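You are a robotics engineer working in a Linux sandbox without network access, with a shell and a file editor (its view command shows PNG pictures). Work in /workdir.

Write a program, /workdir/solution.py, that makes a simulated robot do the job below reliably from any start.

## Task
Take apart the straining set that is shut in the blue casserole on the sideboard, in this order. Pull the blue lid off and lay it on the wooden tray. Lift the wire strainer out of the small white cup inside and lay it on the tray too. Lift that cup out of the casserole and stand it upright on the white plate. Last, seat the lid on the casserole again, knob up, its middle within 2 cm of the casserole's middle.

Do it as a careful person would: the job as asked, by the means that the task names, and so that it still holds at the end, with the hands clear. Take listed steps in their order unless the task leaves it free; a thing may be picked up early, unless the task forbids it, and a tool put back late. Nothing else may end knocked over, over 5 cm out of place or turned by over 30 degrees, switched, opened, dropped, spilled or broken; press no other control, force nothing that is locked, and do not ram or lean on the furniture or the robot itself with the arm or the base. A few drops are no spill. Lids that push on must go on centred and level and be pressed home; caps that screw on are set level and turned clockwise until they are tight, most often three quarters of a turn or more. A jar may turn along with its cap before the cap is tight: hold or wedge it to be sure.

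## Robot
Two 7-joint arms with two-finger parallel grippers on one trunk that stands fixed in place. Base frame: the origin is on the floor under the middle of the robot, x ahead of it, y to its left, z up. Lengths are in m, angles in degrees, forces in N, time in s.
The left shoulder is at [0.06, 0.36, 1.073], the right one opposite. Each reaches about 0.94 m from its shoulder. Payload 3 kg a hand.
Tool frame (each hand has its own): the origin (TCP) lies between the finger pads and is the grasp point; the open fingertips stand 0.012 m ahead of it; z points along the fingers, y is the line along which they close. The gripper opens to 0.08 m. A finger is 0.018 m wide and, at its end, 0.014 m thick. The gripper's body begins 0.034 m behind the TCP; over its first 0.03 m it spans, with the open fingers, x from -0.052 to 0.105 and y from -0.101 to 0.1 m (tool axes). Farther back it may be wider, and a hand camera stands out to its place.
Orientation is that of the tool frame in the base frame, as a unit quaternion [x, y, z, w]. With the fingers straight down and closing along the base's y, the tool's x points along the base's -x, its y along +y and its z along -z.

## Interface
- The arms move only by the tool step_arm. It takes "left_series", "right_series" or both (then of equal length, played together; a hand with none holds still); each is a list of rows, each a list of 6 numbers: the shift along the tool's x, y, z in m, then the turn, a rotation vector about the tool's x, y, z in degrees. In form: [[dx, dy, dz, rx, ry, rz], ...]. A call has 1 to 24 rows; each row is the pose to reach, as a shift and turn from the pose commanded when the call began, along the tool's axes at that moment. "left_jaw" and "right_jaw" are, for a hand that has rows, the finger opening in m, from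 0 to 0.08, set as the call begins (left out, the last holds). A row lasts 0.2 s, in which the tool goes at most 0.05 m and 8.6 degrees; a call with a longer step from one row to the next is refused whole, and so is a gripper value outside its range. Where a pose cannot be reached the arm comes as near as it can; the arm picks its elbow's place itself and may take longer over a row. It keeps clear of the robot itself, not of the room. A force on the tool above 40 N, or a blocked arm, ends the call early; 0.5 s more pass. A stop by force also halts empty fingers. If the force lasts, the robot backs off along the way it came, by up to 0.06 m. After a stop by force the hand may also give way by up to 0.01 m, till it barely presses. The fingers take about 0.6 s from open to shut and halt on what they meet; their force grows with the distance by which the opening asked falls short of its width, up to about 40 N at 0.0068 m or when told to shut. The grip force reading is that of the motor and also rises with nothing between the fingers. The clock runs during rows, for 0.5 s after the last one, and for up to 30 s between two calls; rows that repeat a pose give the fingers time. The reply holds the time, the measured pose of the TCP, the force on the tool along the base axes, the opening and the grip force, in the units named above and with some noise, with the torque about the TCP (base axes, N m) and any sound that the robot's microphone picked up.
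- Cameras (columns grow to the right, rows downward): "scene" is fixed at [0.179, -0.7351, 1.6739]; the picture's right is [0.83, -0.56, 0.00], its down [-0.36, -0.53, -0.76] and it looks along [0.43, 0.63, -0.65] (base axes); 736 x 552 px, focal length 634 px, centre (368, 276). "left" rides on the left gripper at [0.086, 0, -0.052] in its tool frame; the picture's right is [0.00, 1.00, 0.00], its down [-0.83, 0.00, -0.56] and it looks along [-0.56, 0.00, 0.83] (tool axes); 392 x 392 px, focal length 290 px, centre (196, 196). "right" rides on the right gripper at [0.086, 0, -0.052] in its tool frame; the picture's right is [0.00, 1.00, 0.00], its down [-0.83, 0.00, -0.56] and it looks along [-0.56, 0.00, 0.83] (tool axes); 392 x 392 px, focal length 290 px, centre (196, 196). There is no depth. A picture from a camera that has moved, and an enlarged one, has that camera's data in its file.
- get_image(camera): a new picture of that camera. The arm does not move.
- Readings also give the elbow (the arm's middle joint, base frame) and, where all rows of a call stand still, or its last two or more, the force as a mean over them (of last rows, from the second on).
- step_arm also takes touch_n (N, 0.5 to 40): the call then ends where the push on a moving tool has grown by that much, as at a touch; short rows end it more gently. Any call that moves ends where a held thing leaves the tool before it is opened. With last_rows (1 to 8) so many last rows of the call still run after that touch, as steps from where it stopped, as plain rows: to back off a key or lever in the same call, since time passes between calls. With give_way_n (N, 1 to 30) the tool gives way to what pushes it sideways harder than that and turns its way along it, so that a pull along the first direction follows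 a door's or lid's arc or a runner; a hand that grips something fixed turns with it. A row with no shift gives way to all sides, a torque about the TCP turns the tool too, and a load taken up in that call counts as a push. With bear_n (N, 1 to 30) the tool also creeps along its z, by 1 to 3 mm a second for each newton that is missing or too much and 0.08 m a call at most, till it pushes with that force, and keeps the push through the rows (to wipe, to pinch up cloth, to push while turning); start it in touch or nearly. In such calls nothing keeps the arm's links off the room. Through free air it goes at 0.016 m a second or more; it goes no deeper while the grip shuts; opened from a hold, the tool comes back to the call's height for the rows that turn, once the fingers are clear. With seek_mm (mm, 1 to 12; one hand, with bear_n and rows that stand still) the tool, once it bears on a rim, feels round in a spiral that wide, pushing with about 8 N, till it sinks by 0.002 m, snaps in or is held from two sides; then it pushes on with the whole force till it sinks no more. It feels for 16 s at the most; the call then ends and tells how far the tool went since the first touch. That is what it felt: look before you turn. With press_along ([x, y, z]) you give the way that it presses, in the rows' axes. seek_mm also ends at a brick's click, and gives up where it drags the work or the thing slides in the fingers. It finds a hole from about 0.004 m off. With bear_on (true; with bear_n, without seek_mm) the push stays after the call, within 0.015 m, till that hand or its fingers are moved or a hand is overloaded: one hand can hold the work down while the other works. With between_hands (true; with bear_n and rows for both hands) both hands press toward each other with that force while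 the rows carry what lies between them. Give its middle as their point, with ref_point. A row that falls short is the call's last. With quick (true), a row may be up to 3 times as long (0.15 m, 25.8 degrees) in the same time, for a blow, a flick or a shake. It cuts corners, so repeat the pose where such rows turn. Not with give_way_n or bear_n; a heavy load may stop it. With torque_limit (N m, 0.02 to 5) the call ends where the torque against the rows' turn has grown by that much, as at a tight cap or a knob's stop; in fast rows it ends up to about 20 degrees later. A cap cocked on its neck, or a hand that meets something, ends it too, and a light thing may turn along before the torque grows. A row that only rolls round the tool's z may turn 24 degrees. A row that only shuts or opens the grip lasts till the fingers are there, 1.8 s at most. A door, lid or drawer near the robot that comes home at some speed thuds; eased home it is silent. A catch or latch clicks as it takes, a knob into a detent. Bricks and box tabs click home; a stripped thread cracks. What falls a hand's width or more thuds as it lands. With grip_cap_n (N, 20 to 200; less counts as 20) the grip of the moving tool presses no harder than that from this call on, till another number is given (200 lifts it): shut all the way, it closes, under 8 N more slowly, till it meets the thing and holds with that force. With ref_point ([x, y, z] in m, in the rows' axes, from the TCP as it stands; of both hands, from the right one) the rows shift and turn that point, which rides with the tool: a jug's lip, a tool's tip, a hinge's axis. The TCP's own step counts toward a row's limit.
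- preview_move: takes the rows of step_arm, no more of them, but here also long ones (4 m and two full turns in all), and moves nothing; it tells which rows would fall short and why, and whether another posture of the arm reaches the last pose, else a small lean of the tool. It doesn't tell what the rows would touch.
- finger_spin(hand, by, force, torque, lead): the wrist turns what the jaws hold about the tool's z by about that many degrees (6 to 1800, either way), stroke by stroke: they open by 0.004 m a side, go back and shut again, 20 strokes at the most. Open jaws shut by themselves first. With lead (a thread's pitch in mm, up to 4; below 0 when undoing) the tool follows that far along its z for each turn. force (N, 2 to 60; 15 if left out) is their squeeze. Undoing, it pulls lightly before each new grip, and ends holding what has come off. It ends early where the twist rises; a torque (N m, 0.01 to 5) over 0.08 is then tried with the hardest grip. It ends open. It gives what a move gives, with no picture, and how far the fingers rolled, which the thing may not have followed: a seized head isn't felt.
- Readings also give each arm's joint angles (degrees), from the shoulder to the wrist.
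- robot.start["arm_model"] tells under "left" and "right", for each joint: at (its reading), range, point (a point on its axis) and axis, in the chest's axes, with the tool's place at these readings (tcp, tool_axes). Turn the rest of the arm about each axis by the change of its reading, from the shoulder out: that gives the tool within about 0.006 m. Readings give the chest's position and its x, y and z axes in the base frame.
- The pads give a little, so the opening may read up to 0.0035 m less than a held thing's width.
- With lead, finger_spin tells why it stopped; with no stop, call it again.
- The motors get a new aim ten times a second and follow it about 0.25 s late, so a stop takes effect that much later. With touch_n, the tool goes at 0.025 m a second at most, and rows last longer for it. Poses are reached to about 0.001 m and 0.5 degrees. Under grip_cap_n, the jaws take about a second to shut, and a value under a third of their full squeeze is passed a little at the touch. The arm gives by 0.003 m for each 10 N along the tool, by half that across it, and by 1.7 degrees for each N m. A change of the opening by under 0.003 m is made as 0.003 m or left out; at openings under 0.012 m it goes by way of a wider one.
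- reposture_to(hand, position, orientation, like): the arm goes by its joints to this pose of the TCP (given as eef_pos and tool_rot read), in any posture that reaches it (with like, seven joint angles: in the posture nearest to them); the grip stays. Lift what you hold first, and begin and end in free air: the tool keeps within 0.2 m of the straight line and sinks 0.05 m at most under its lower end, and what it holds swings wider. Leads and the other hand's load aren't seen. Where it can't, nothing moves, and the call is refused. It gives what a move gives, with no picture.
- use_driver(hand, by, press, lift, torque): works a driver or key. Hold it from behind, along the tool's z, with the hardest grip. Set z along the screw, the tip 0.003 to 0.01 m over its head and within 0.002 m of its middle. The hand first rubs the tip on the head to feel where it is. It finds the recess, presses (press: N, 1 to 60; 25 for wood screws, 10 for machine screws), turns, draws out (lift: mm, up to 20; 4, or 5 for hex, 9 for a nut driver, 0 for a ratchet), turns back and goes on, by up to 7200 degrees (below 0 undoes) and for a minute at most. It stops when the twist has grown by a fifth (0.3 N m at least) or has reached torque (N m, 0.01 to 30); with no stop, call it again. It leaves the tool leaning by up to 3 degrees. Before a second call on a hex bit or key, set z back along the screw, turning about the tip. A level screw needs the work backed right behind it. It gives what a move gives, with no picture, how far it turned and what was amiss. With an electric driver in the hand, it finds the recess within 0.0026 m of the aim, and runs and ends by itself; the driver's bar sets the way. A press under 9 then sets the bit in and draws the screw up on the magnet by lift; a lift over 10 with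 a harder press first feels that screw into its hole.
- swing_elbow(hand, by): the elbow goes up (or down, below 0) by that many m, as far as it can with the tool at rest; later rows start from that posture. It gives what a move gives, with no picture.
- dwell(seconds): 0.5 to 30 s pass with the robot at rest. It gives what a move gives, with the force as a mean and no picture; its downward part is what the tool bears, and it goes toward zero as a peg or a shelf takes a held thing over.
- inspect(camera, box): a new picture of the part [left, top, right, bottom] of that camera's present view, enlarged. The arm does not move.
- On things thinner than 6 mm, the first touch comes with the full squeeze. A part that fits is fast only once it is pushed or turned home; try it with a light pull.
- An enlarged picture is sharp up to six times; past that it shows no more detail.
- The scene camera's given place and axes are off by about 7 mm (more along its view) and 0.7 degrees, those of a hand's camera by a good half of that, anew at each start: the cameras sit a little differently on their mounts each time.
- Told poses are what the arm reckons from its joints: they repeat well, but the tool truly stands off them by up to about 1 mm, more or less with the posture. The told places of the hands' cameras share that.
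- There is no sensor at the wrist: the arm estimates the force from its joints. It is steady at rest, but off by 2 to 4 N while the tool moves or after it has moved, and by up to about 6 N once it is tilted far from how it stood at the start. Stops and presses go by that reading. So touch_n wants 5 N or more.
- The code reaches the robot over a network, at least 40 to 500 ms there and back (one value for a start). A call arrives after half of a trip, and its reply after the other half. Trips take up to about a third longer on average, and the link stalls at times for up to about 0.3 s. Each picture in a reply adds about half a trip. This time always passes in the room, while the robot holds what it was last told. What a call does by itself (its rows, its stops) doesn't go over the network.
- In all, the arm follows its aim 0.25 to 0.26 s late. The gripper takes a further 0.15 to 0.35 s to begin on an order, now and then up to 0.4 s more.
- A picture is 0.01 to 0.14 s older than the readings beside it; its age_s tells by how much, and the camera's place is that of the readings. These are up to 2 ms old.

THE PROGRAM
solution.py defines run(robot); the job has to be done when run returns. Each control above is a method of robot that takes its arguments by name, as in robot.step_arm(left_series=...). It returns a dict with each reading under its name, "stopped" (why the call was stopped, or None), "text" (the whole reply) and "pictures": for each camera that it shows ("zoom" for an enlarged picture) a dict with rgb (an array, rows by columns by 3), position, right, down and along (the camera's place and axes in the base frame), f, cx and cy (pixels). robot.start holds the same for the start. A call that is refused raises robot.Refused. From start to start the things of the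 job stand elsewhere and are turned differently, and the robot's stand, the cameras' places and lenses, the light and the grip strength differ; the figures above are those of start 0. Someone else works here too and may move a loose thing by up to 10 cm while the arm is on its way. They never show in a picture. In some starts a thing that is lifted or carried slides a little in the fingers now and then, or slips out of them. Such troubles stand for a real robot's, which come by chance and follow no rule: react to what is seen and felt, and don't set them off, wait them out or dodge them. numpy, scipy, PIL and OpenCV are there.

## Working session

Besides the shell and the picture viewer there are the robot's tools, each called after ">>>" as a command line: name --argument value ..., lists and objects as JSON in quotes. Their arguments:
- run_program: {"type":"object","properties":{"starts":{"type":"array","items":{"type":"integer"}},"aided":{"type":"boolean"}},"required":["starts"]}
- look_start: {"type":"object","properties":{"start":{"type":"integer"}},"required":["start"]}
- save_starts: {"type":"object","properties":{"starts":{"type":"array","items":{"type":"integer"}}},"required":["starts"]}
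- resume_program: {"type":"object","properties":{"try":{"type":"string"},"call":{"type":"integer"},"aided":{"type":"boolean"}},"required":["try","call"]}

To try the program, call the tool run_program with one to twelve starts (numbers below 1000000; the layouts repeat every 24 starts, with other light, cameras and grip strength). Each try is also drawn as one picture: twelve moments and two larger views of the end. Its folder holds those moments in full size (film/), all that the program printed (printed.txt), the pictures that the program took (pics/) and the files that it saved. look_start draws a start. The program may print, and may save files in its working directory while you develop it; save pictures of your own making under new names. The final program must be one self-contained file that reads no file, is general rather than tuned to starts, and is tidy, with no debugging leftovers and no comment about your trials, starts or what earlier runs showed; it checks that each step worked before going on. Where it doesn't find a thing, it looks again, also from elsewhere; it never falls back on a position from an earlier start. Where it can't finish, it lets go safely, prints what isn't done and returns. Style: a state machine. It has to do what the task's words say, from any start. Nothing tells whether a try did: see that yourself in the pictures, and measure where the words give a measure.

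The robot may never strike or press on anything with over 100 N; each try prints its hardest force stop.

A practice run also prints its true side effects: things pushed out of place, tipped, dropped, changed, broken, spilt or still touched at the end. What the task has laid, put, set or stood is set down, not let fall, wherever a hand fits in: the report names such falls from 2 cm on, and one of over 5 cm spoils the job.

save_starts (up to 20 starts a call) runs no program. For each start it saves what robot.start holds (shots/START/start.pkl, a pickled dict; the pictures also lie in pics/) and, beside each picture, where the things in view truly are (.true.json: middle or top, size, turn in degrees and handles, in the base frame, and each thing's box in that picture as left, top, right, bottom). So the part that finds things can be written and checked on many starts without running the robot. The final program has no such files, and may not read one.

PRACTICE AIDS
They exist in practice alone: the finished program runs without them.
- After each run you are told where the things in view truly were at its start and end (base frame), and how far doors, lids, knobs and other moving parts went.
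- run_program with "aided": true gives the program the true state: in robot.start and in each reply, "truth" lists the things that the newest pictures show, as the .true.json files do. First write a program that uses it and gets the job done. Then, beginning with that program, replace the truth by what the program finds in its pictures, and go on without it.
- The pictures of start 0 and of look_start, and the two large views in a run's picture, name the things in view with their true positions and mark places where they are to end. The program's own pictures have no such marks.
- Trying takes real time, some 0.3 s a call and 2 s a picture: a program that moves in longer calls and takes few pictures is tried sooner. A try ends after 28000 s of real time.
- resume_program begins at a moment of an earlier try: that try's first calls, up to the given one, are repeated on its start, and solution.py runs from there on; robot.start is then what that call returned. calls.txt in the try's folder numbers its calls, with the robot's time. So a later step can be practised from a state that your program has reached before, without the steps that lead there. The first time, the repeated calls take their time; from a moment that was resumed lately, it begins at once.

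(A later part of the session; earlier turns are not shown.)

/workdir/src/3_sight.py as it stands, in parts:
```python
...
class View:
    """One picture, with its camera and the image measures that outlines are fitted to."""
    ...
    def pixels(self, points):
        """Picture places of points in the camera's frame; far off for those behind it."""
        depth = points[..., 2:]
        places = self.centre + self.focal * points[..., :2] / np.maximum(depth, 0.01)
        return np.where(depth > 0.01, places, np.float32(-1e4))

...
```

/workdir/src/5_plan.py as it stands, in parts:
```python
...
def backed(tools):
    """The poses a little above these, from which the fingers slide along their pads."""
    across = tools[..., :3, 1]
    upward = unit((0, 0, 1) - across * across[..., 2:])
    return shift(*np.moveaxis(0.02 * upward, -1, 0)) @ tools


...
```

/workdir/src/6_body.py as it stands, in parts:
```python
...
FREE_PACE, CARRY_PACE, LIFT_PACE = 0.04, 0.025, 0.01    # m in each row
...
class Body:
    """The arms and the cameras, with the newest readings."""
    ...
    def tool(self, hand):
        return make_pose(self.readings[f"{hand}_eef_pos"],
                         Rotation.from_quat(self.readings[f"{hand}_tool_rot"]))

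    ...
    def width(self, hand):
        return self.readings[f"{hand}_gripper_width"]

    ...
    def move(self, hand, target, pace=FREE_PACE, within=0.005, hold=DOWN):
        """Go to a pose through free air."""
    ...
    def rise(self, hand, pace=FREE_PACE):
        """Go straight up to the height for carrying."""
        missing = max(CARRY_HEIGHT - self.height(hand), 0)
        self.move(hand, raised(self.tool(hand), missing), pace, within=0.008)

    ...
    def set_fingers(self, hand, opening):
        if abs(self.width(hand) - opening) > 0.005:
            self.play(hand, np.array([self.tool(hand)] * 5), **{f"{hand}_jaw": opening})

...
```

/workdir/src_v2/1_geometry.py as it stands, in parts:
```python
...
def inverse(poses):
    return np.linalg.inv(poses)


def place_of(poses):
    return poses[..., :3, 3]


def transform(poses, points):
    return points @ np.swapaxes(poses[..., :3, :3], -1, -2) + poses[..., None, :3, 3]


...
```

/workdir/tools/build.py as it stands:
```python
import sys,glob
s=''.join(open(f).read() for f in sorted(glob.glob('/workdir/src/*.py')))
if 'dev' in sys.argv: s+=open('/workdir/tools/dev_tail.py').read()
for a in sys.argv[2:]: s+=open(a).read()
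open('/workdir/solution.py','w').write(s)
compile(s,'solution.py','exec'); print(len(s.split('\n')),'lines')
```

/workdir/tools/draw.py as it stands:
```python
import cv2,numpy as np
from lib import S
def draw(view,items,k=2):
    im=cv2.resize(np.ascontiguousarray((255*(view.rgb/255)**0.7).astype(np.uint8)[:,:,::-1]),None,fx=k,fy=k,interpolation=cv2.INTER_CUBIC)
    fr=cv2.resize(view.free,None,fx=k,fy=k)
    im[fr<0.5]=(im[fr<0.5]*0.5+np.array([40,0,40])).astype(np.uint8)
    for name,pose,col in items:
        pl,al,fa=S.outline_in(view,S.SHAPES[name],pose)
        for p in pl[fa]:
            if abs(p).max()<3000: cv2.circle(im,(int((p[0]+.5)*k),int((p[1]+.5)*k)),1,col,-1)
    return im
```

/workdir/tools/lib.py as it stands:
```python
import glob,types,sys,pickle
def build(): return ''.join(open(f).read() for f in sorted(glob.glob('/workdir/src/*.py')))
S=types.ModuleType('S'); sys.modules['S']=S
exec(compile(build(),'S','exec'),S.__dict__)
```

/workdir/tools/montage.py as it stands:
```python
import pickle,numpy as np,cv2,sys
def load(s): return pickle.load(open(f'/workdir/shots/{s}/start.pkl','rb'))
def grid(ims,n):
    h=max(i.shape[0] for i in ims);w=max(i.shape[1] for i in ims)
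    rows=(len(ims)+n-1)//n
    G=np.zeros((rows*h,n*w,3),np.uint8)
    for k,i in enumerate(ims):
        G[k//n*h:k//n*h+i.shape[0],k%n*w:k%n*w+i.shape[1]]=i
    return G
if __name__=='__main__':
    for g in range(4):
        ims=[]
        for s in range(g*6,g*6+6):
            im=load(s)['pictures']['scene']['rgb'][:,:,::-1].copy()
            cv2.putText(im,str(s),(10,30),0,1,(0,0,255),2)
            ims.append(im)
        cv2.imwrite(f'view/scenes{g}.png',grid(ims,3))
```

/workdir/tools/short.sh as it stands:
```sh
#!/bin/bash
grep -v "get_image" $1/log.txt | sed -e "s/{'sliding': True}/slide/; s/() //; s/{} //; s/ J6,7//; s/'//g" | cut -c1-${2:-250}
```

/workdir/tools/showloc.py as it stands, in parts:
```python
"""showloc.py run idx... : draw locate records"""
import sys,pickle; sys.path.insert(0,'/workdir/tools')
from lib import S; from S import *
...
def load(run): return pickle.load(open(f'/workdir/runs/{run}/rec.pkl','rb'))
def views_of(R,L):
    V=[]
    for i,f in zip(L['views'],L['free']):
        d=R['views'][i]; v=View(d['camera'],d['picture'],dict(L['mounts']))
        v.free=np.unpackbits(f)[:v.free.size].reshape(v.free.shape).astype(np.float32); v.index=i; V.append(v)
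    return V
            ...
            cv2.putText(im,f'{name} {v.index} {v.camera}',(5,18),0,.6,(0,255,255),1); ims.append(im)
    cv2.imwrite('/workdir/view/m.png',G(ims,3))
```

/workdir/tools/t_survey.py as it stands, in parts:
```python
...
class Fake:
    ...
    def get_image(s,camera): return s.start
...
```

>>> run_program --starts '[20,4,5,6,7,8]' --aided true

```text
start 20: the program ran to its end; ended at 491 s after 252 calls; force stops 0; side effects: none; picture: runs/008_start20/film.png
truly, at the start (base frame, m): casserole lid middle [0.603, 0.118, 0.954], turned -45.0 degrees; wooden tray middle [0.973, -0.249, 0.851], turned -138.0 degrees; white plate middle [0.384, 0.281, 0.83], turned -45.0 degrees; casserole middle [0.603, 0.118, 0.876], turned -45.0 degrees
truly, at the end (base frame, m): casserole lid middle [0.601, 0.12, 0.954], turned -40.0 degrees; wooden tray middle [0.973, -0.249, 0.851], turned -138.0 degrees; tea strainer middle [0.822, -0.343, 0.853], turned 134.0 degrees; ramekin middle [0.384, 0.284, 0.847], turned -29.0 degrees; white plate middle [0.384, 0.281, 0.83], turned -45.0 degrees; casserole middle [0.603, 0.118, 0.876], turned -45.0 degrees
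Done.
3 troubles

start 4: the program ran to its end; ended at 377 s after 211 calls; force stops 0; side effects: none; picture: runs/008_start4/film.png
truly, at the start (base frame, m): casserole lid middle [0.66, 0.04, 0.954], turned -90.0 degrees; wooden tray middle [0.669, -0.324, 0.851], turned -174.0 degrees; white plate middle [0.752, 0.395, 0.83], turned 17.0 degrees; casserole middle [0.66, 0.04, 0.876], turned -90.0 degrees
truly, at the end (base frame, m): casserole lid middle [0.661, 0.04, 0.954], turned -91.0 degrees; wooden tray middle [0.672, -0.326, 0.851], turned -174.0 degrees; tea strainer middle [0.538, -0.371, 0.853], turned -121.0 degrees; ramekin middle [0.749, 0.393, 0.847], turned 170.0 degrees; white plate middle [0.752, 0.395, 0.83], turned 17.0 degrees; casserole middle [0.66, 0.04, 0.876], turned -90.0 degrees
truly, parts that move: right sideboard door turns from 0 (shut) to 100 (open) degrees: 0 at the start, 0 to 0 on the way, 0 at the end
Done.

start 5: the program ran to its end; ended at 467 s after 271 calls; force stops 0; side effects: none; picture: runs/008_start5/film.png
truly, at the start (base frame, m): casserole lid middle [0.62, 0.03, 0.954], turned -45.0 degrees; wooden tray middle [0.94, -0.281, 0.851], turned -76.0 degrees; white plate middle [0.371, 0.188, 0.83], turned 40.0 degrees; casserole middle [0.62, 0.03, 0.876], turned -45.0 degrees
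truly, at the end (base frame, m): casserole lid middle [0.624, 0.029, 0.954], turned -171.0 degrees; wooden tray middle [0.94, -0.281, 0.851], turned -76.0 degrees; tea strainer middle [0.877, -0.424, 0.853], turned 105.0 degrees; ramekin middle [0.371, 0.191, 0.847], turned -50.0 degrees; white plate middle [0.371, 0.188, 0.83], turned 40.0 degrees; casserole middle [0.62, 0.03, 0.876], turned -45.0 degrees
Done.
4 troubles

start 6: the program ran to its end; ended at 342 s after 203 calls; force stops 0; side effects: none; picture: runs/008_start6/film.png
truly, at the start (base frame, m): casserole lid middle [0.56, -0.151, 0.954], turned -90.0 degrees; wooden tray middle [0.589, -0.597, 0.851], turned -94.0 degrees; white plate middle [0.705, 0.266, 0.83], turned -93.0 degrees; casserole middle [0.56, -0.151, 0.876], turned -90.0 degrees
truly, at the end (base frame, m): casserole lid middle [0.56, -0.151, 0.954], turned -96.0 degrees; wooden tray middle [0.589, -0.597, 0.851], turned -94.0 degrees; tea strainer middle [0.564, -0.42, 0.853], turned -161.0 degrees; ramekin middle [0.702, 0.268, 0.847], turned 68.0 degrees; white plate middle [0.705, 0.266, 0.83], turned -93.0 degrees; casserole middle [0.56, -0.151, 0.876], turned -90.0 degrees
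Done.

start 7: the program ran to its end; ended at 366 s after 206 calls; force stops 0; side effects: none; picture: runs/008_start7/film.png
truly, at the start (base frame, m): casserole lid middle [0.673, -0.22, 0.954], turned -90.0 degrees; wooden tray middle [0.568, -0.741, 0.851], turned 90.0 degrees; white plate middle [0.76, 0.084, 0.83], turned -1.0 degrees; casserole middle [0.673, -0.22, 0.876], turned -90.0 degrees
truly, at the end (base frame, m): casserole lid middle [0.672, -0.221, 0.954], turned -89.0 degrees; wooden tray middle [0.568, -0.741, 0.851], turned 90.0 degrees; tea strainer middle [0.613, -0.574, 0.853], turned -166.0 degrees; ramekin middle [0.757, 0.081, 0.847], turned 127.0 degrees; white plate middle [0.76, 0.084, 0.83], turned -1.0 degrees; casserole middle [0.673, -0.22, 0.876], turned -90.0 degrees
Done.

start 8: the program ran to its end; ended at 700 s after 372 calls; force stops 0; side effects: none; picture: runs/008_start8/film.png
truly, at the start (base frame, m): casserole lid middle [0.61, -0.028, 0.954], turned -90.0 degrees; wooden tray middle [0.608, -0.477, 0.851], turned -17.0 degrees; white plate middle [0.63, 0.396, 0.83], turned -155.0 degrees; casserole middle [0.61, -0.028, 0.876], turned -90.0 degrees
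truly, at the end (base frame, m): casserole lid middle [0.676, -0.497, 0.859], turned -133.0 degrees; wooden tray middle [0.608, -0.477, 0.851], turned -17.0 degrees; tea strainer middle [0.465, -0.463, 0.853], turned -135.0 degrees; ramekin middle [0.565, -0.028, 0.849], turned -90.0 degrees; white plate middle [0.63, 0.396, 0.83], turned -155.0 degrees; casserole middle [0.61, -0.028, 0.876], turned -90.0 degrees
truly, parts that move: right sideboard door turns from 0 (shut) to 100 (open) degrees: 0 at the start, 0 to 0 on the way, 0 at the end
Not done: lay the strainer on the tray; stand the cup on the plate; seat the lid on the casserole. Last trouble: no hand has room or reach to lay the strainer on the tray.
8 troubles
```

```bash
cd /workdir && python3 tools/rep.py 008
```

```text
008_start4 t=371 MB 290.548 cpu 35.153904713 | low: lid:20 0.64/0.30 strainer:33 0.62/0.93 strainer:34 0.62/0.62 cup:48 0.65/0.35 lid:65 0.62/0.31 | held: CAR cup -1,-2,-4 tilt 4
008_start5 t=462 MB 293.328 cpu 41.882565531 | low: lid:20 0.40/0.42 lid:27 0.36/0.43 strainer:48 0.66/0.63 cup:62 0.53/0.35 lid:79 0.37/0.42 lid:87 0.35/0.40 | held: CAR cup -1,3,-5 tilt 4 SET cup -1,3,-4 tilt 2
     t=52 GRASP lid>tray: 'lid is no longer where it was')
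     t=81 GRASP lid>tray: 'lid is no longer where it was')
     t=319 GRASP lid>casserole: 'lid is no longer where it was')
     t=352 GRASP lid>casserole: 'lid is no longer where it was')
008_start6 t=337 MB 291.268 cpu 33.674713446 | low: lid:20 0.52/0.30 strainer:34 0.47/0.72 cup:48 0.67/0.31 lid:65 0.61/0.27 | held: CAR lid 0,-0,-4 tilt 0 SET lid 1,-1,-4 tilt 0 CAR cup -2,0,-5 tilt 4 SET cup -1,-0,-4 tilt 3
008_start7 t=362 MB 286.048 cpu 33.375276905 | low: strainer:34 0.63/0.77 cup:47 0.62/1.00 cup:48 0.63/0.40 | held: SET lid 0,0,-3 tilt 0 CAR cup -1,-2,-4 tilt 4 CAR lid -0,-1,-5 tilt 1 SET lid 0,-0,-5 tilt 0
008_start8 t=692 MB 397.328 cpu 158.574955179 | low: lid:20 0.62/0.29 strainer:34 0.62/0.65 | held: CAR lid -1,0,-7 tilt 0 SET lid -0,-1,-7 tilt 0
     t=168 CHECK strainer>tray: 'strainer does not rest well on tray')
     t=284 LOOK strainer>tray: 'no has room or reach to lay strainer on tray')
     t=337 LOOK strainer>tray: 'no has room or reach to lay strainer on tray')
     t=461 LOOK strainer>tray: 'no has room or reach to lay strainer on tray')
     t=519 LOOK strainer>tray: 'no has room or reach to lay strainer on tray')
     t=579 LOOK strainer>tray: 'no has room or reach to lay strainer on tray')
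     t=636 LOOK strainer>tray: 'no has room or reach to lay strainer on tray')
     t=663 LOOK strainer>tray: 'no has room or reach to lay strainer on tray')
008_start20 t=484 MB 289.288 cpu 40.794884999 | low: lid:20 0.26/0.37 lid:27 0.10/0.36 strainer:48 0.49/0.58 cup:62 0.64/0.29 lid:79 0.23/0.36 | held: CAR cup -1,2,-7 tilt 5 SET cup -2,2,-5 tilt 2
     t=58 GRASP lid>tray: 'lid is no longer where it was')
     t=91 GRASP lid>tray: 'lid is no longer where it was')
     t=360 GRASP lid>casserole: 'lid is no longer where it was')
```

```bash
cd /workdir && bash tools/short.sh runs/008_start8 200 | awk '/== LOOK lay the strainer/{f=1} f' | grep -v " rows " | head -32
```

```text
== LOOK lay the strainer on the tray t=108
  LOCATE strainer views [30, 31, 32] r 0.12 -> ok [0.5657 -0.0672 0.9048 | 90.5 21.4 -1.3] score 1.09 sup 0.74 seen 3.00 true [0.565, -0.024, 0.89] [0.854, 0.925] tilt 8 err 0.7 -43.2 2.5s
  LOCATE casserole views [30, 31, 32] r 0.12 slide -> ok [0.6100 -0.0275 0.9310 | 0.0 0.0 0.0] score 0.77 sup 0.93 seen 2.90 true [0.61, -0.028, 0.876] [0.82, 0.931] tilt 0 err -0.0 0.5 0.3s
  LOCATE cup views [30, 31, 32] r 0.12 slide -> ok [0.5655 -0.0273 0.8720 | 0.0 0.0 0.0] score 0.50 sup 0.76 seen 3.00 true [0.565, -0.028, 0.849] [0.826, 0.872] tilt 0 err 0.5 0.7 0.2s
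  plan right cost 2.3 hold [0.0580 0.0000 0.0030 | 172.5 16.4 154.9] grasp [0.5651 -0.0121 0.8864 | -96.4 -4.7 158.8] release [0.4785 -0.4574 0.8558 | -151.8 4.3 164.4] rest [0.4308 -0.4889 0.8660 | 3
== GRASP lay the strainer on the tray t=120
  STAYS strainer views [33] thought [0.5657 -0.0672 0.9048 | 90.5 21.4 -1.3] sup 0.77 seen 0.95 drift 3.2
  LOCATE strainer views [33] r 0.12 slide -> ok [0.5656 -0.0687 0.9048 | 91.1 21.4 -1.1] score 1.05 sup 0.78 seen 0.97 true [0.565, -0.024, 0.89] [0.854, 0.925] tilt 8 err 0.6 -44.7 0.1s
  STAYS strainer views [34] thought [0.5657 -0.0672 0.9048 | 90.5 21.4 -1.3] sup 0.62 seen 0.65 drift 1.8
  LOCATE strainer views [34] r 0.12 slide -> MISS [0.5631 -0.0665 0.9048 | 89.5 21.4 -1.6] score 0.60 sup 0.68 seen 0.63 true [0.565, -0.024, 0.89] [0.854, 0.925] tilt 8 err -1.9 -42.5 0.1s
== CARRY lay the strainer on the tray t=143
  HELD strainer thought [0.4294 -0.4889 1.0168 | 32.8 13.2 -8.3] true [0.466, -0.463, 1.007] [0.976, 1.038] 14 -144.0
  STAYS tray views [35, 36, 37] thought [0.6101 -0.4767 0.8200 | 163.1 0.0 0.0] sup 0.87 seen 0.98 drift 10.3
  LOCATE tray views [35, 36, 37] r 0.12 slide -> ok [0.6078 -0.4767 0.8200 | 162.9 0.0 0.0] score 1.64 sup 0.68 seen 0.97 true [0.608, -0.477, 0.851] [0.82, 0.882] tilt 0 err -0.2 0.3 0.4s
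  STAYS lid views [35, 36, 37] thought [0.6763 -0.4972 0.8378 | 0.0 -0.3 0.0] sup 0.90 seen 2.00 drift 4.5
  LOCATE lid views [35, 36, 37] r 0.12 slide -> ok [0.6776 -0.4976 0.8378 | 0.0 -0.3 0.0] score 1.11 sup 0.88 seen 2.00 true [0.676, -0.497, 0.859] [0.829, 0.889] tilt 0 err 1.6 -0.6 0.3s
== SET_DOWN lay the strainer on the tray t=148
  HELD strainer thought [0.4307 -0.4894 0.8659 | 33.0 13.1 -8.1] true [0.468, -0.464, 0.856] [0.825, 0.888] 14 -144.0
  STAYS tray views [38, 39, 40] thought [0.6101 -0.4767 0.8200 | 163.1 0.0 0.0] sup 0.78 seen 0.87 drift 9.4
  LOCATE tray views [38, 39, 40] r 0.12 slide -> ok [0.6076 -0.4769 0.8200 | 162.8 0.0 0.0] score 1.62 sup 0.63 seen 0.87 true [0.608, -0.477, 0.851] [0.82, 0.882] tilt 0 err -0.4 0.1 0.5s
  STAYS lid views [38, 39, 40] thought [0.6763 -0.4972 0.8378 | 0.0 -0.3 0.0] sup 0.91 seen 1.93 drift 4.4
  LOCATE lid views [38, 39, 40] r 0.12 slide -> ok [0.6776 -0.4972 0.8378 | 0.0 -0.3 0.0] score 1.02 sup 0.86 seen 1.93 true [0.676, -0.497, 0.859] [0.829, 0.889] tilt 0 err 1.6 -0.2 0.4s
== CHECK lay the strainer on the tray t=168
  LOCATE strainer views [41, 42, 43] r 0.12 -> MISS [0.4319 -0.4926 0.8664 | 32.5 19.5 9.0] score 0.79 sup 0.37 seen 3.00 true [0.465, -0.463, 0.853] [0.805, 0.902] tilt 77 err -33.1 -29.6 1.9s
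     text [left hand out of reach, approached as far as the arm can: row 9 (row 9: the arm would meet the other arm; short by 0.039 m and 4.0 degrees)]
     text [left hand out of reach, approached as far as the arm can: row 1 (row 1: the arm would meet the other arm; short by 0.039 m and 4.0 degrees)]
     text [left hand out of reach, approached as far as the arm can: row 1 (row 1: the arm would meet the other arm; short by 0.039 m and 4.0 degrees)]
     text [left hand out of reach, approached as far as the arm can: row 1 (row 1: the arm would meet the other arm; short by 0.039 m and 4.0 degrees)]
     text [left hand out of reach, approached as far as the arm can: row 1 (row 1: the arm would meet the other arm; short by 0.039 m and 4.0 degrees)]
  LOCATE strainer views [44, 45, 46] r 0.27 -> ok [0.3786 -0.5251 0.8842 | -36.7 14.1 32.9] score 1.12 sup 0.83 seen 3.00 true [0.465, -0.463, 0.853] [0.805, 0.902] tilt 77 err -86.4 -62.1 8.4s
  LOCATE strainer views [47, 48, 49] r 0.03 -> MISS [0.3620 -0.5495 0.8665 | -20.0 25.3 59.4] score 0.66 sup 0.46 seen 3.00 true [0.465, -0.463, 0.853] [0.805, 0.902] tilt 77 err -103.0 -86.5 0.2s
  LOCATE strainer views [50, 51, 52] r 0.27 -> MISS [0.5835 -0.1551 0.9051 | 137.5 28.6 28.6] score 0.66 sup 0.27 seen 3.00 true [0.465, -0.463, 0.853] [0.805, 0.902] tilt 77 err 118.5 307.9 8.3s
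```

```bash
cd /workdir && cat > tools/showv.py <<'E'
"""showv.py run item... ; item = view index (with the last fit or stays record that used it) """
import sys; sys.path.insert(0,'/workdir/tools')
from showloc import *
ims=[]; size=480
for a in sys.argv[1:]:
    if '_start' in a: R=load(a); continue
    if a.startswith('s'): size=int(a[1:]); continue
    name,i=a.split(':'); i=int(i)
    Ls=[L for L in R.get('stays',[])+R['locates'] if i in L['views'] and (L['name']==name or not name)]
    if Ls:
        L=Ls[0]; v=[v for v in views_of(R,L) if v.index==i][0]; items=[(name,L['pose'],(0,0,255))] if name else []
    else:
        d=R['views'][i]; v=View(d['camera'],d['picture'],{d['camera']:np.eye(4)}); items=[]
    im=draw(v,items,2)
    if v.camera=='scene' and Ls:
        c=v.pixels(transform(inverse(v.pose),place_of(L['pose'])[None]))[0]*2
        x,y=int(np.clip(c[0]-392,0,im.shape[1]-784)),int(np.clip(c[1]-392,0,im.shape[0]-784)); im=im[y:y+784,x:x+784].copy()
    im=cv2.resize(im,(size,size),interpolation=cv2.INTER_AREA)
    cv2.putText(im,f'{name} {i} {v.camera}',(5,18),0,.6,(0,255,255),1); ims.append(im)
cv2.imwrite('/workdir/view/m.png',G(ims,min(len(ims),1500//size)))
E
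python3 tools/showv.py 008_start8 strainer:41 strainer:42 strainer:43 008_start20 lid:20 lid:27 008_start6 strainer:34
```

```text
Traceback (most recent call last):
  File "/workdir/tools/showv.py", line 7, in <module>
    if a.startswith('s'): size=int(a[1:]); continue
                               ~~~^^^^^^^
ValueError: invalid literal for int() with base 10: 'trainer:41'
```

View /workdir/view/m.png

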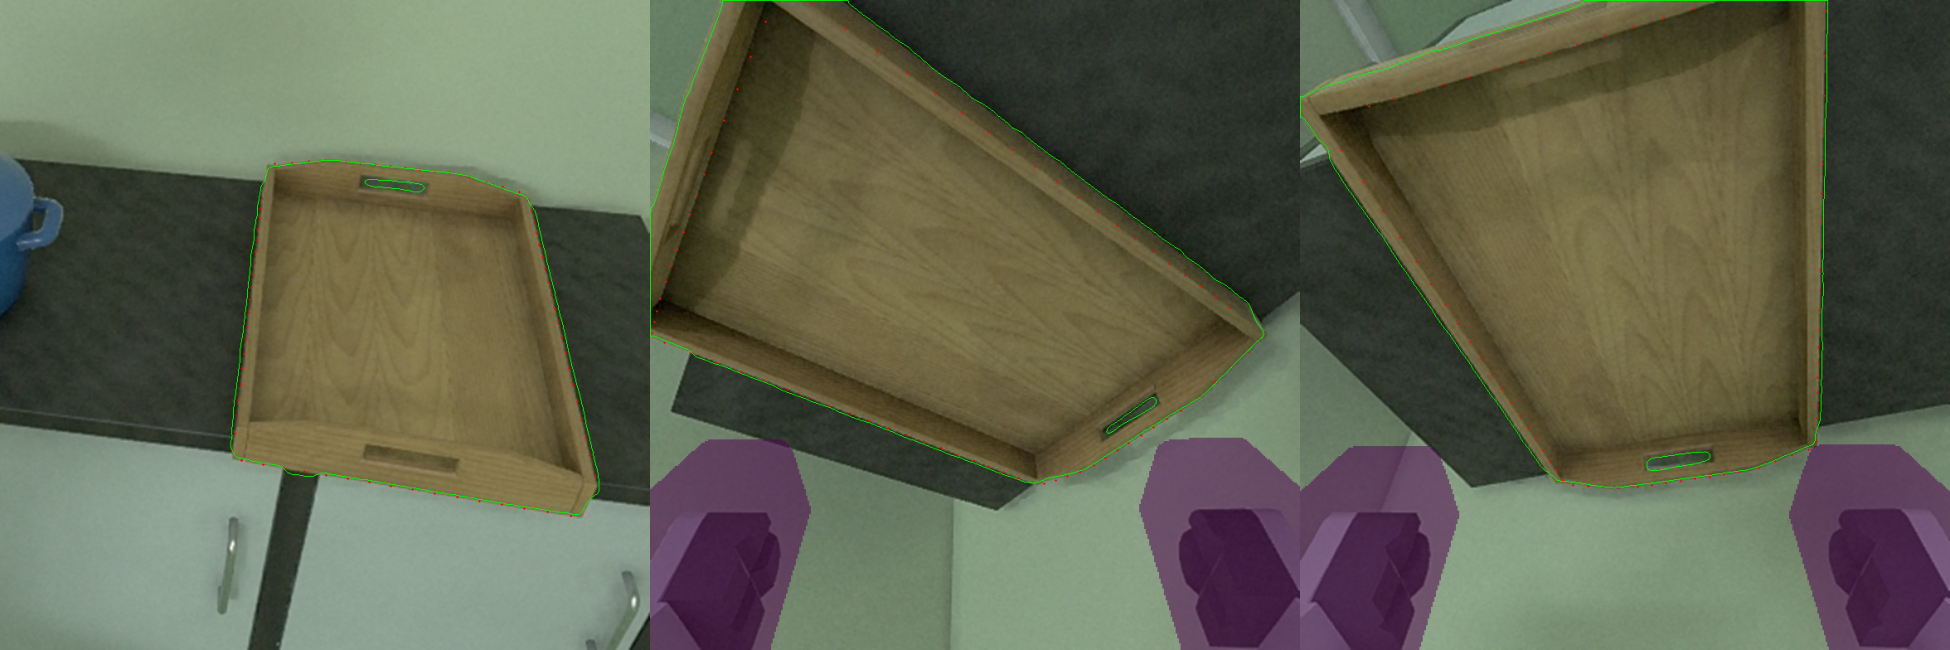

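```bash
cd /workdir && sed -i "s/if a.startswith('s'): size=int(a\[1:\]); continue/if a.isdigit(): size=int(a); continue/" tools/showv.py && python3 tools/showv.py 008_start8 strainer:41 strainer:42 strainer:43 008_start20 lid:20 lid:27 008_start6 strainer:34
```

```text
(no output)
```

View /workdir/view/m.png

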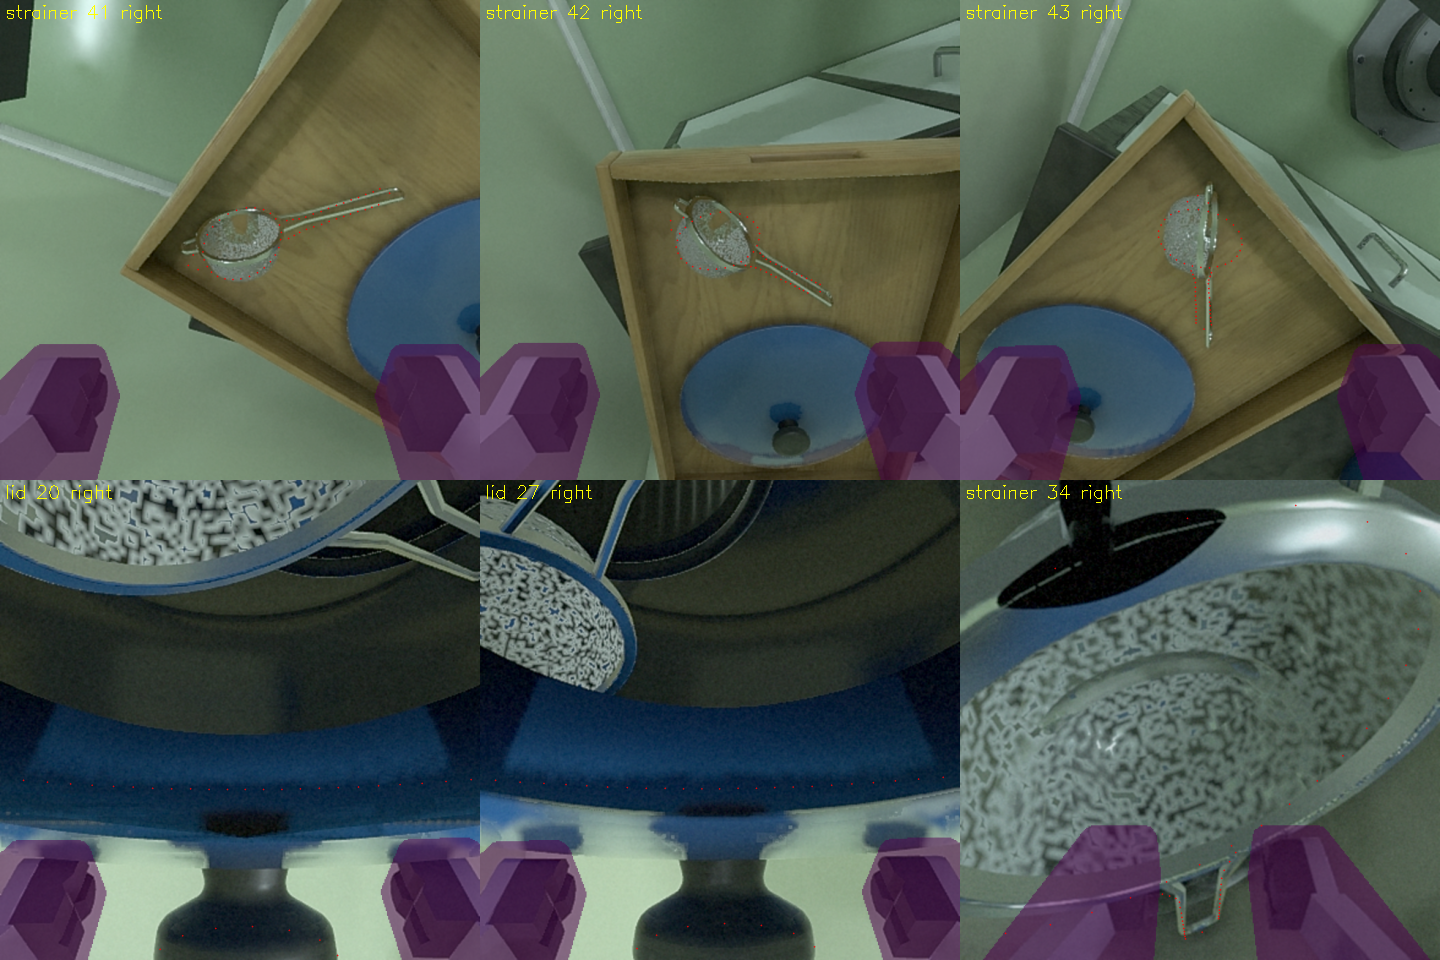

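```bash
cd /workdir && bash tools/short.sh runs/008_start8 170 | awk '/== SET_DOWN lay the strainer/{f=1} /== CHECK lay the strainer/{f=0} f' | grep " rows "; for s in 4 5 6 7 8 20; do grep -h -A12 "== CHECK lay the strainer" runs/008_start$s/log.txt | grep -m1 "LOCATE strainer" | sed 's/.*-> //' | cut -c1-140; grep -h "  plan" runs/008_start$s/log.txt | grep "hold \[0.0[5-9]\|hold \[0.1" | head -1 | sed 's/grasp.*release/rel/'; done
```

```text
  #88 t154.8 right rows 24 {touch_n: 7.0} pos [0.4809, -0.4605, 0.889] F [0.3, -0.7, -1.6] T [-0.13, 0.28, 0.1] w 0.0158 g 36 [42.6, -61.7] 
  #89 t156.0 right rows 3 {touch_n: 7.0} pos [0.4815, -0.4623, 0.8751] F [0.9, -0.5, -0.9] T [-0.17, 0.38, 0.15] w 0.0158 g 36 [40.8, -62.6] 
  #90 t158.9 right rows 11 {touch_n: 7.0} pos [0.4784, -0.4579, 0.8557] F [-0.7, -0.2, -1.3] T [0.06, 0.26, 0.08] w 0.0158 g 36 [37.3, -62.6] 
  #94 t161.8 right rows 2 pos [0.4783, -0.4578, 0.8546] F [-0.4, 0.0, -1.4] T [0.06, 0.26, 0.11] w 0.0158 g 36 [37.2, -62.6] 
  #95 t162.9 right rows 2 pos [0.4784, -0.4577, 0.8537] F [-0.5, 0.2, 0.5] T [0.09, 0.33, 0.09] w 0.0158 g 36 [37.1, -62.5] 
  #96 t165.0 right rows 5 {right_jaw: 0.032} pos [0.4783, -0.4577, 0.8533] F [0.3, -0.6, 0.0] T [0.19, 0.25, 0.09] w 0.0319 g 0 [37.0, -62.5] 
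  #97 t166.3 right rows 3 pos [0.4803, -0.4628, 0.8724] F [0.4, 0.2, -1.3] T [0.0, 0.21, 0.11] w 0.0319 g 0 [40.2, -62.0] 
  #98 t168.1 right rows 6 pos [0.4808, -0.4625, 1.0052] F [-0.6, 0.1, -1.7] T [-0.07, 0.0, -0.09] w 0.0319 g 0 [61.1, -58.3] 
ok [0.5157 -0.4110 0.8608 | 60.4 12.6 -3.9] score 1.13 sup 0.93 seen 3.00 true [0.538, -0.371, 0.853] [0.827, 0.878] tilt 3 err -22.3 -40.0 
  plan right cost 3.3 hold [0.0580 0.0000 0.0030 | 171.3 15.8 150.8] rel [0.5407 -0.3585 0.8558 | -129.5 4.0 160.5] rest [0.5096 -0.4065 0.8660 | 56.6 13.0 -8.0]
ok [0.8650 -0.3795 0.8662 | -74.8 13.0 7.2] score 0.83 sup 0.78 seen 3.00 true [0.877, -0.424, 0.853] [0.827, 0.878] tilt 3 err -12.0 44.5 2
  plan right cost 2.4 hold [0.0580 0.0000 0.0030 | 172.5 16.4 154.9] rel [0.8819 -0.4310 0.8619 | 98.9 10.3 163.9] rest [0.8676 -0.3749 0.8660 | -76.1 7.0 -8.0]
ok [0.5199 -0.4341 0.8655 | 18.6 14.7 -11.3] score 0.76 sup 0.76 seen 3.00 true [0.564, -0.42, 0.853] [0.827, 0.878] tilt 3 err -44.1 -14.1 
  plan right cost 2.6 hold [0.0580 0.0000 0.0030 | 171.3 15.8 150.8] rel [0.5760 -0.4173 0.8558 | -177.4 4.6 168.3] rest [0.5193 -0.4244 0.8660 | 6.3 13.0 -16.0]
ok [0.5708 -0.5854 0.8610 | 14.4 12.2 -10.8] score 0.55 sup 0.72 seen 3.00 true [0.613, -0.574, 0.853] [0.827, 0.878] tilt 3 err -42.2 -11.4
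  plan right cost 3.0 hold [0.0580 0.0000 0.0030 | 171.3 15.8 150.8] rel [0.6235 -0.5705 0.8558 | -172.9 4.6 168.3] rest [0.5675 -0.5820 0.8660 | 10.8 13.0 -16.0]
MISS [0.4319 -0.4926 0.8664 | 32.5 19.5 9.0] score 0.79 sup 0.37 seen 3.00 true [0.465, -0.463, 0.853] [0.805, 0.902] tilt 77 err -33.1 -29.
  plan right cost 2.3 hold [0.0580 0.0000 0.0030 | 172.5 16.4 154.9] rel [0.4785 -0.4574 0.8558 | -151.8 4.3 164.4] rest [0.4308 -0.4889 0.8660 | 33.1 13.0 -8.0]
ok [0.7909 -0.3093 0.8657 | -46.9 13.8 3.1] score 1.01 sup 0.88 seen 3.00 true [0.822, -0.343, 0.853] [0.827, 0.878] tilt 3 err -31.1 33.7 2
  plan right cost 3.9 hold [0.0580 0.0000 0.0030 | 173.7 16.9 159.1] rel [0.8254 -0.3418 0.8679 | 130.6 17.0 175.8] rest [0.7861 -0.2991 0.8660 | -48.1 1.0 -16.0]
```

```bash
cd /workdir && for d in runs/007_start{1,3,4,20} runs/008_start{4,5,6,7,8,20}; do echo -n "${d#runs/} "; grep -m1 "HELD strainer" $d/log.txt | sed 's/.*|//; s/true.*\] //' | tr '\n' ' '; grep -m1 "LOCATE strainer" $d/log.txt | sed 's/.*-> ok//; s/score.*tilt/tilt/; s/err.*//'; done; sed -n '94,100p' runs/008_start8/calls.txt | cut -c1-150
cat > /tmp/probe.py <<'E'
def run(robot):
    b = Body(robot); h = "right"
    def T(tag):
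        r = robot.get_image(camera="scene")
        for t in r.get("truth") or []:
            if t["name"] == "tea strainer": print(tag, t["centre"], t["foot_top_z"], t["tilt"], t["yaw"], b.width(h))
        robot.get_image(camera=h)
    T("held")
    b.set_fingers(h, 0.032); T("open")
    robot.dwell(seconds=2); T("wait")
    b.move(h, backed(b.tool(h)), LIFT_PACE); T("backed")
    b.rise(h, CARRY_PACE); T("up")
E
python3 tools/build.py x /tmp/probe.py
```

```text
007_start1  133.9 7.0 -7.9] 7 -46.0  [0.6354 -0.2602 0.9073 | 90.0 21.6 -9.5] tilt 8 
007_start3  -19.7 13.1 -7.9] 5 161.0  [0.6789 -0.1613 0.9038 | 90.4 22.3 -10.1] tilt 8 
007_start4  56.5 13.3 -8.0] 6 -122.0  [0.6154 0.0006 0.9028 | 90.5 21.0 -2.6] tilt 8 
007_start20  131.3 13.2 -16.2] 13 -46.0  [0.5986 0.0604 0.9073 | 134.9 21.2 -4.5] tilt 8 
008_start4  56.5 13.2 -8.2] 4 -123.0  [0.6151 0.0000 0.9020 | 90.4 20.4 -5.1] tilt 8 
008_start5  -76.0 6.9 -8.4] 9 105.0  [0.6180 -0.0295 0.9083 | 135.5 21.3 -4.7] tilt 8 
008_start6  6.1 13.0 -16.3] 16 -170.0  [0.5157 -0.1916 0.9050 | 91.1 20.0 -7.4] tilt 8 
008_start7  10.8 12.9 -16.1] 10 -167.0  [0.6277 -0.2615 0.9069 | 90.3 21.7 -8.6] tilt 8 
008_start8  32.8 13.2 -8.3] 14 -144.0  [0.5657 -0.0672 0.9048 | 90.5 21.4 -1.3] tilt 8 
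008_start20  -48.3 1.2 -15.8] 16 134.0  [0.6001 0.0588 0.9077 | 135.0 21.3 -6.1] tilt 8 
94 161.8 s step_arm
95 162.9 s step_arm
96 165.0 s step_arm
97 166.3 s step_arm
98 168.1 s step_arm
99 170.5 s step_arm
100 174.2 s step_arm
1402 lines
```

>>> resume_program --try "008_start8" --call 95 --aided true

```text
start 8: the program ran to its end; ended at 173 s after 14 calls; force stops 0; side effects: none; picture: runs/009_start8/film.png
truly, at the start (base frame, m): casserole lid middle [0.61, -0.028, 0.954], turned -90.0 degrees; wooden tray middle [0.608, -0.477, 0.851], turned -17.0 degrees; white plate middle [0.63, 0.396, 0.83], turned -155.0 degrees; casserole middle [0.61, -0.028, 0.876], turned -90.0 degrees
truly, at the end (base frame, m): casserole lid middle [0.676, -0.497, 0.859], turned -133.0 degrees; wooden tray middle [0.608, -0.477, 0.851], turned -17.0 degrees; tea strainer middle [0.469, -0.468, 0.853], turned -137.0 degrees; ramekin middle [0.565, -0.028, 0.849], turned -90.0 degrees; white plate middle [0.63, 0.396, 0.83], turned -155.0 degrees; casserole middle [0.61, -0.028, 0.876], turned -90.0 degrees
held [0.468, -0.464, 0.854] [0.823, 0.886] 14 -144.0 0.0158
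open [0.469, -0.468, 0.853] [0.827, 0.878] 3 -137.0 0.0319
wait [0.469, -0.468, 0.853] [0.827, 0.878] 3 -137.0 0.0319
backed [0.469, -0.468, 0.853] [0.827, 0.878] 3 -137.0 0.0319
up [0.469, -0.468, 0.853] [0.827, 0.878] 3 -137.0 0.0319
```

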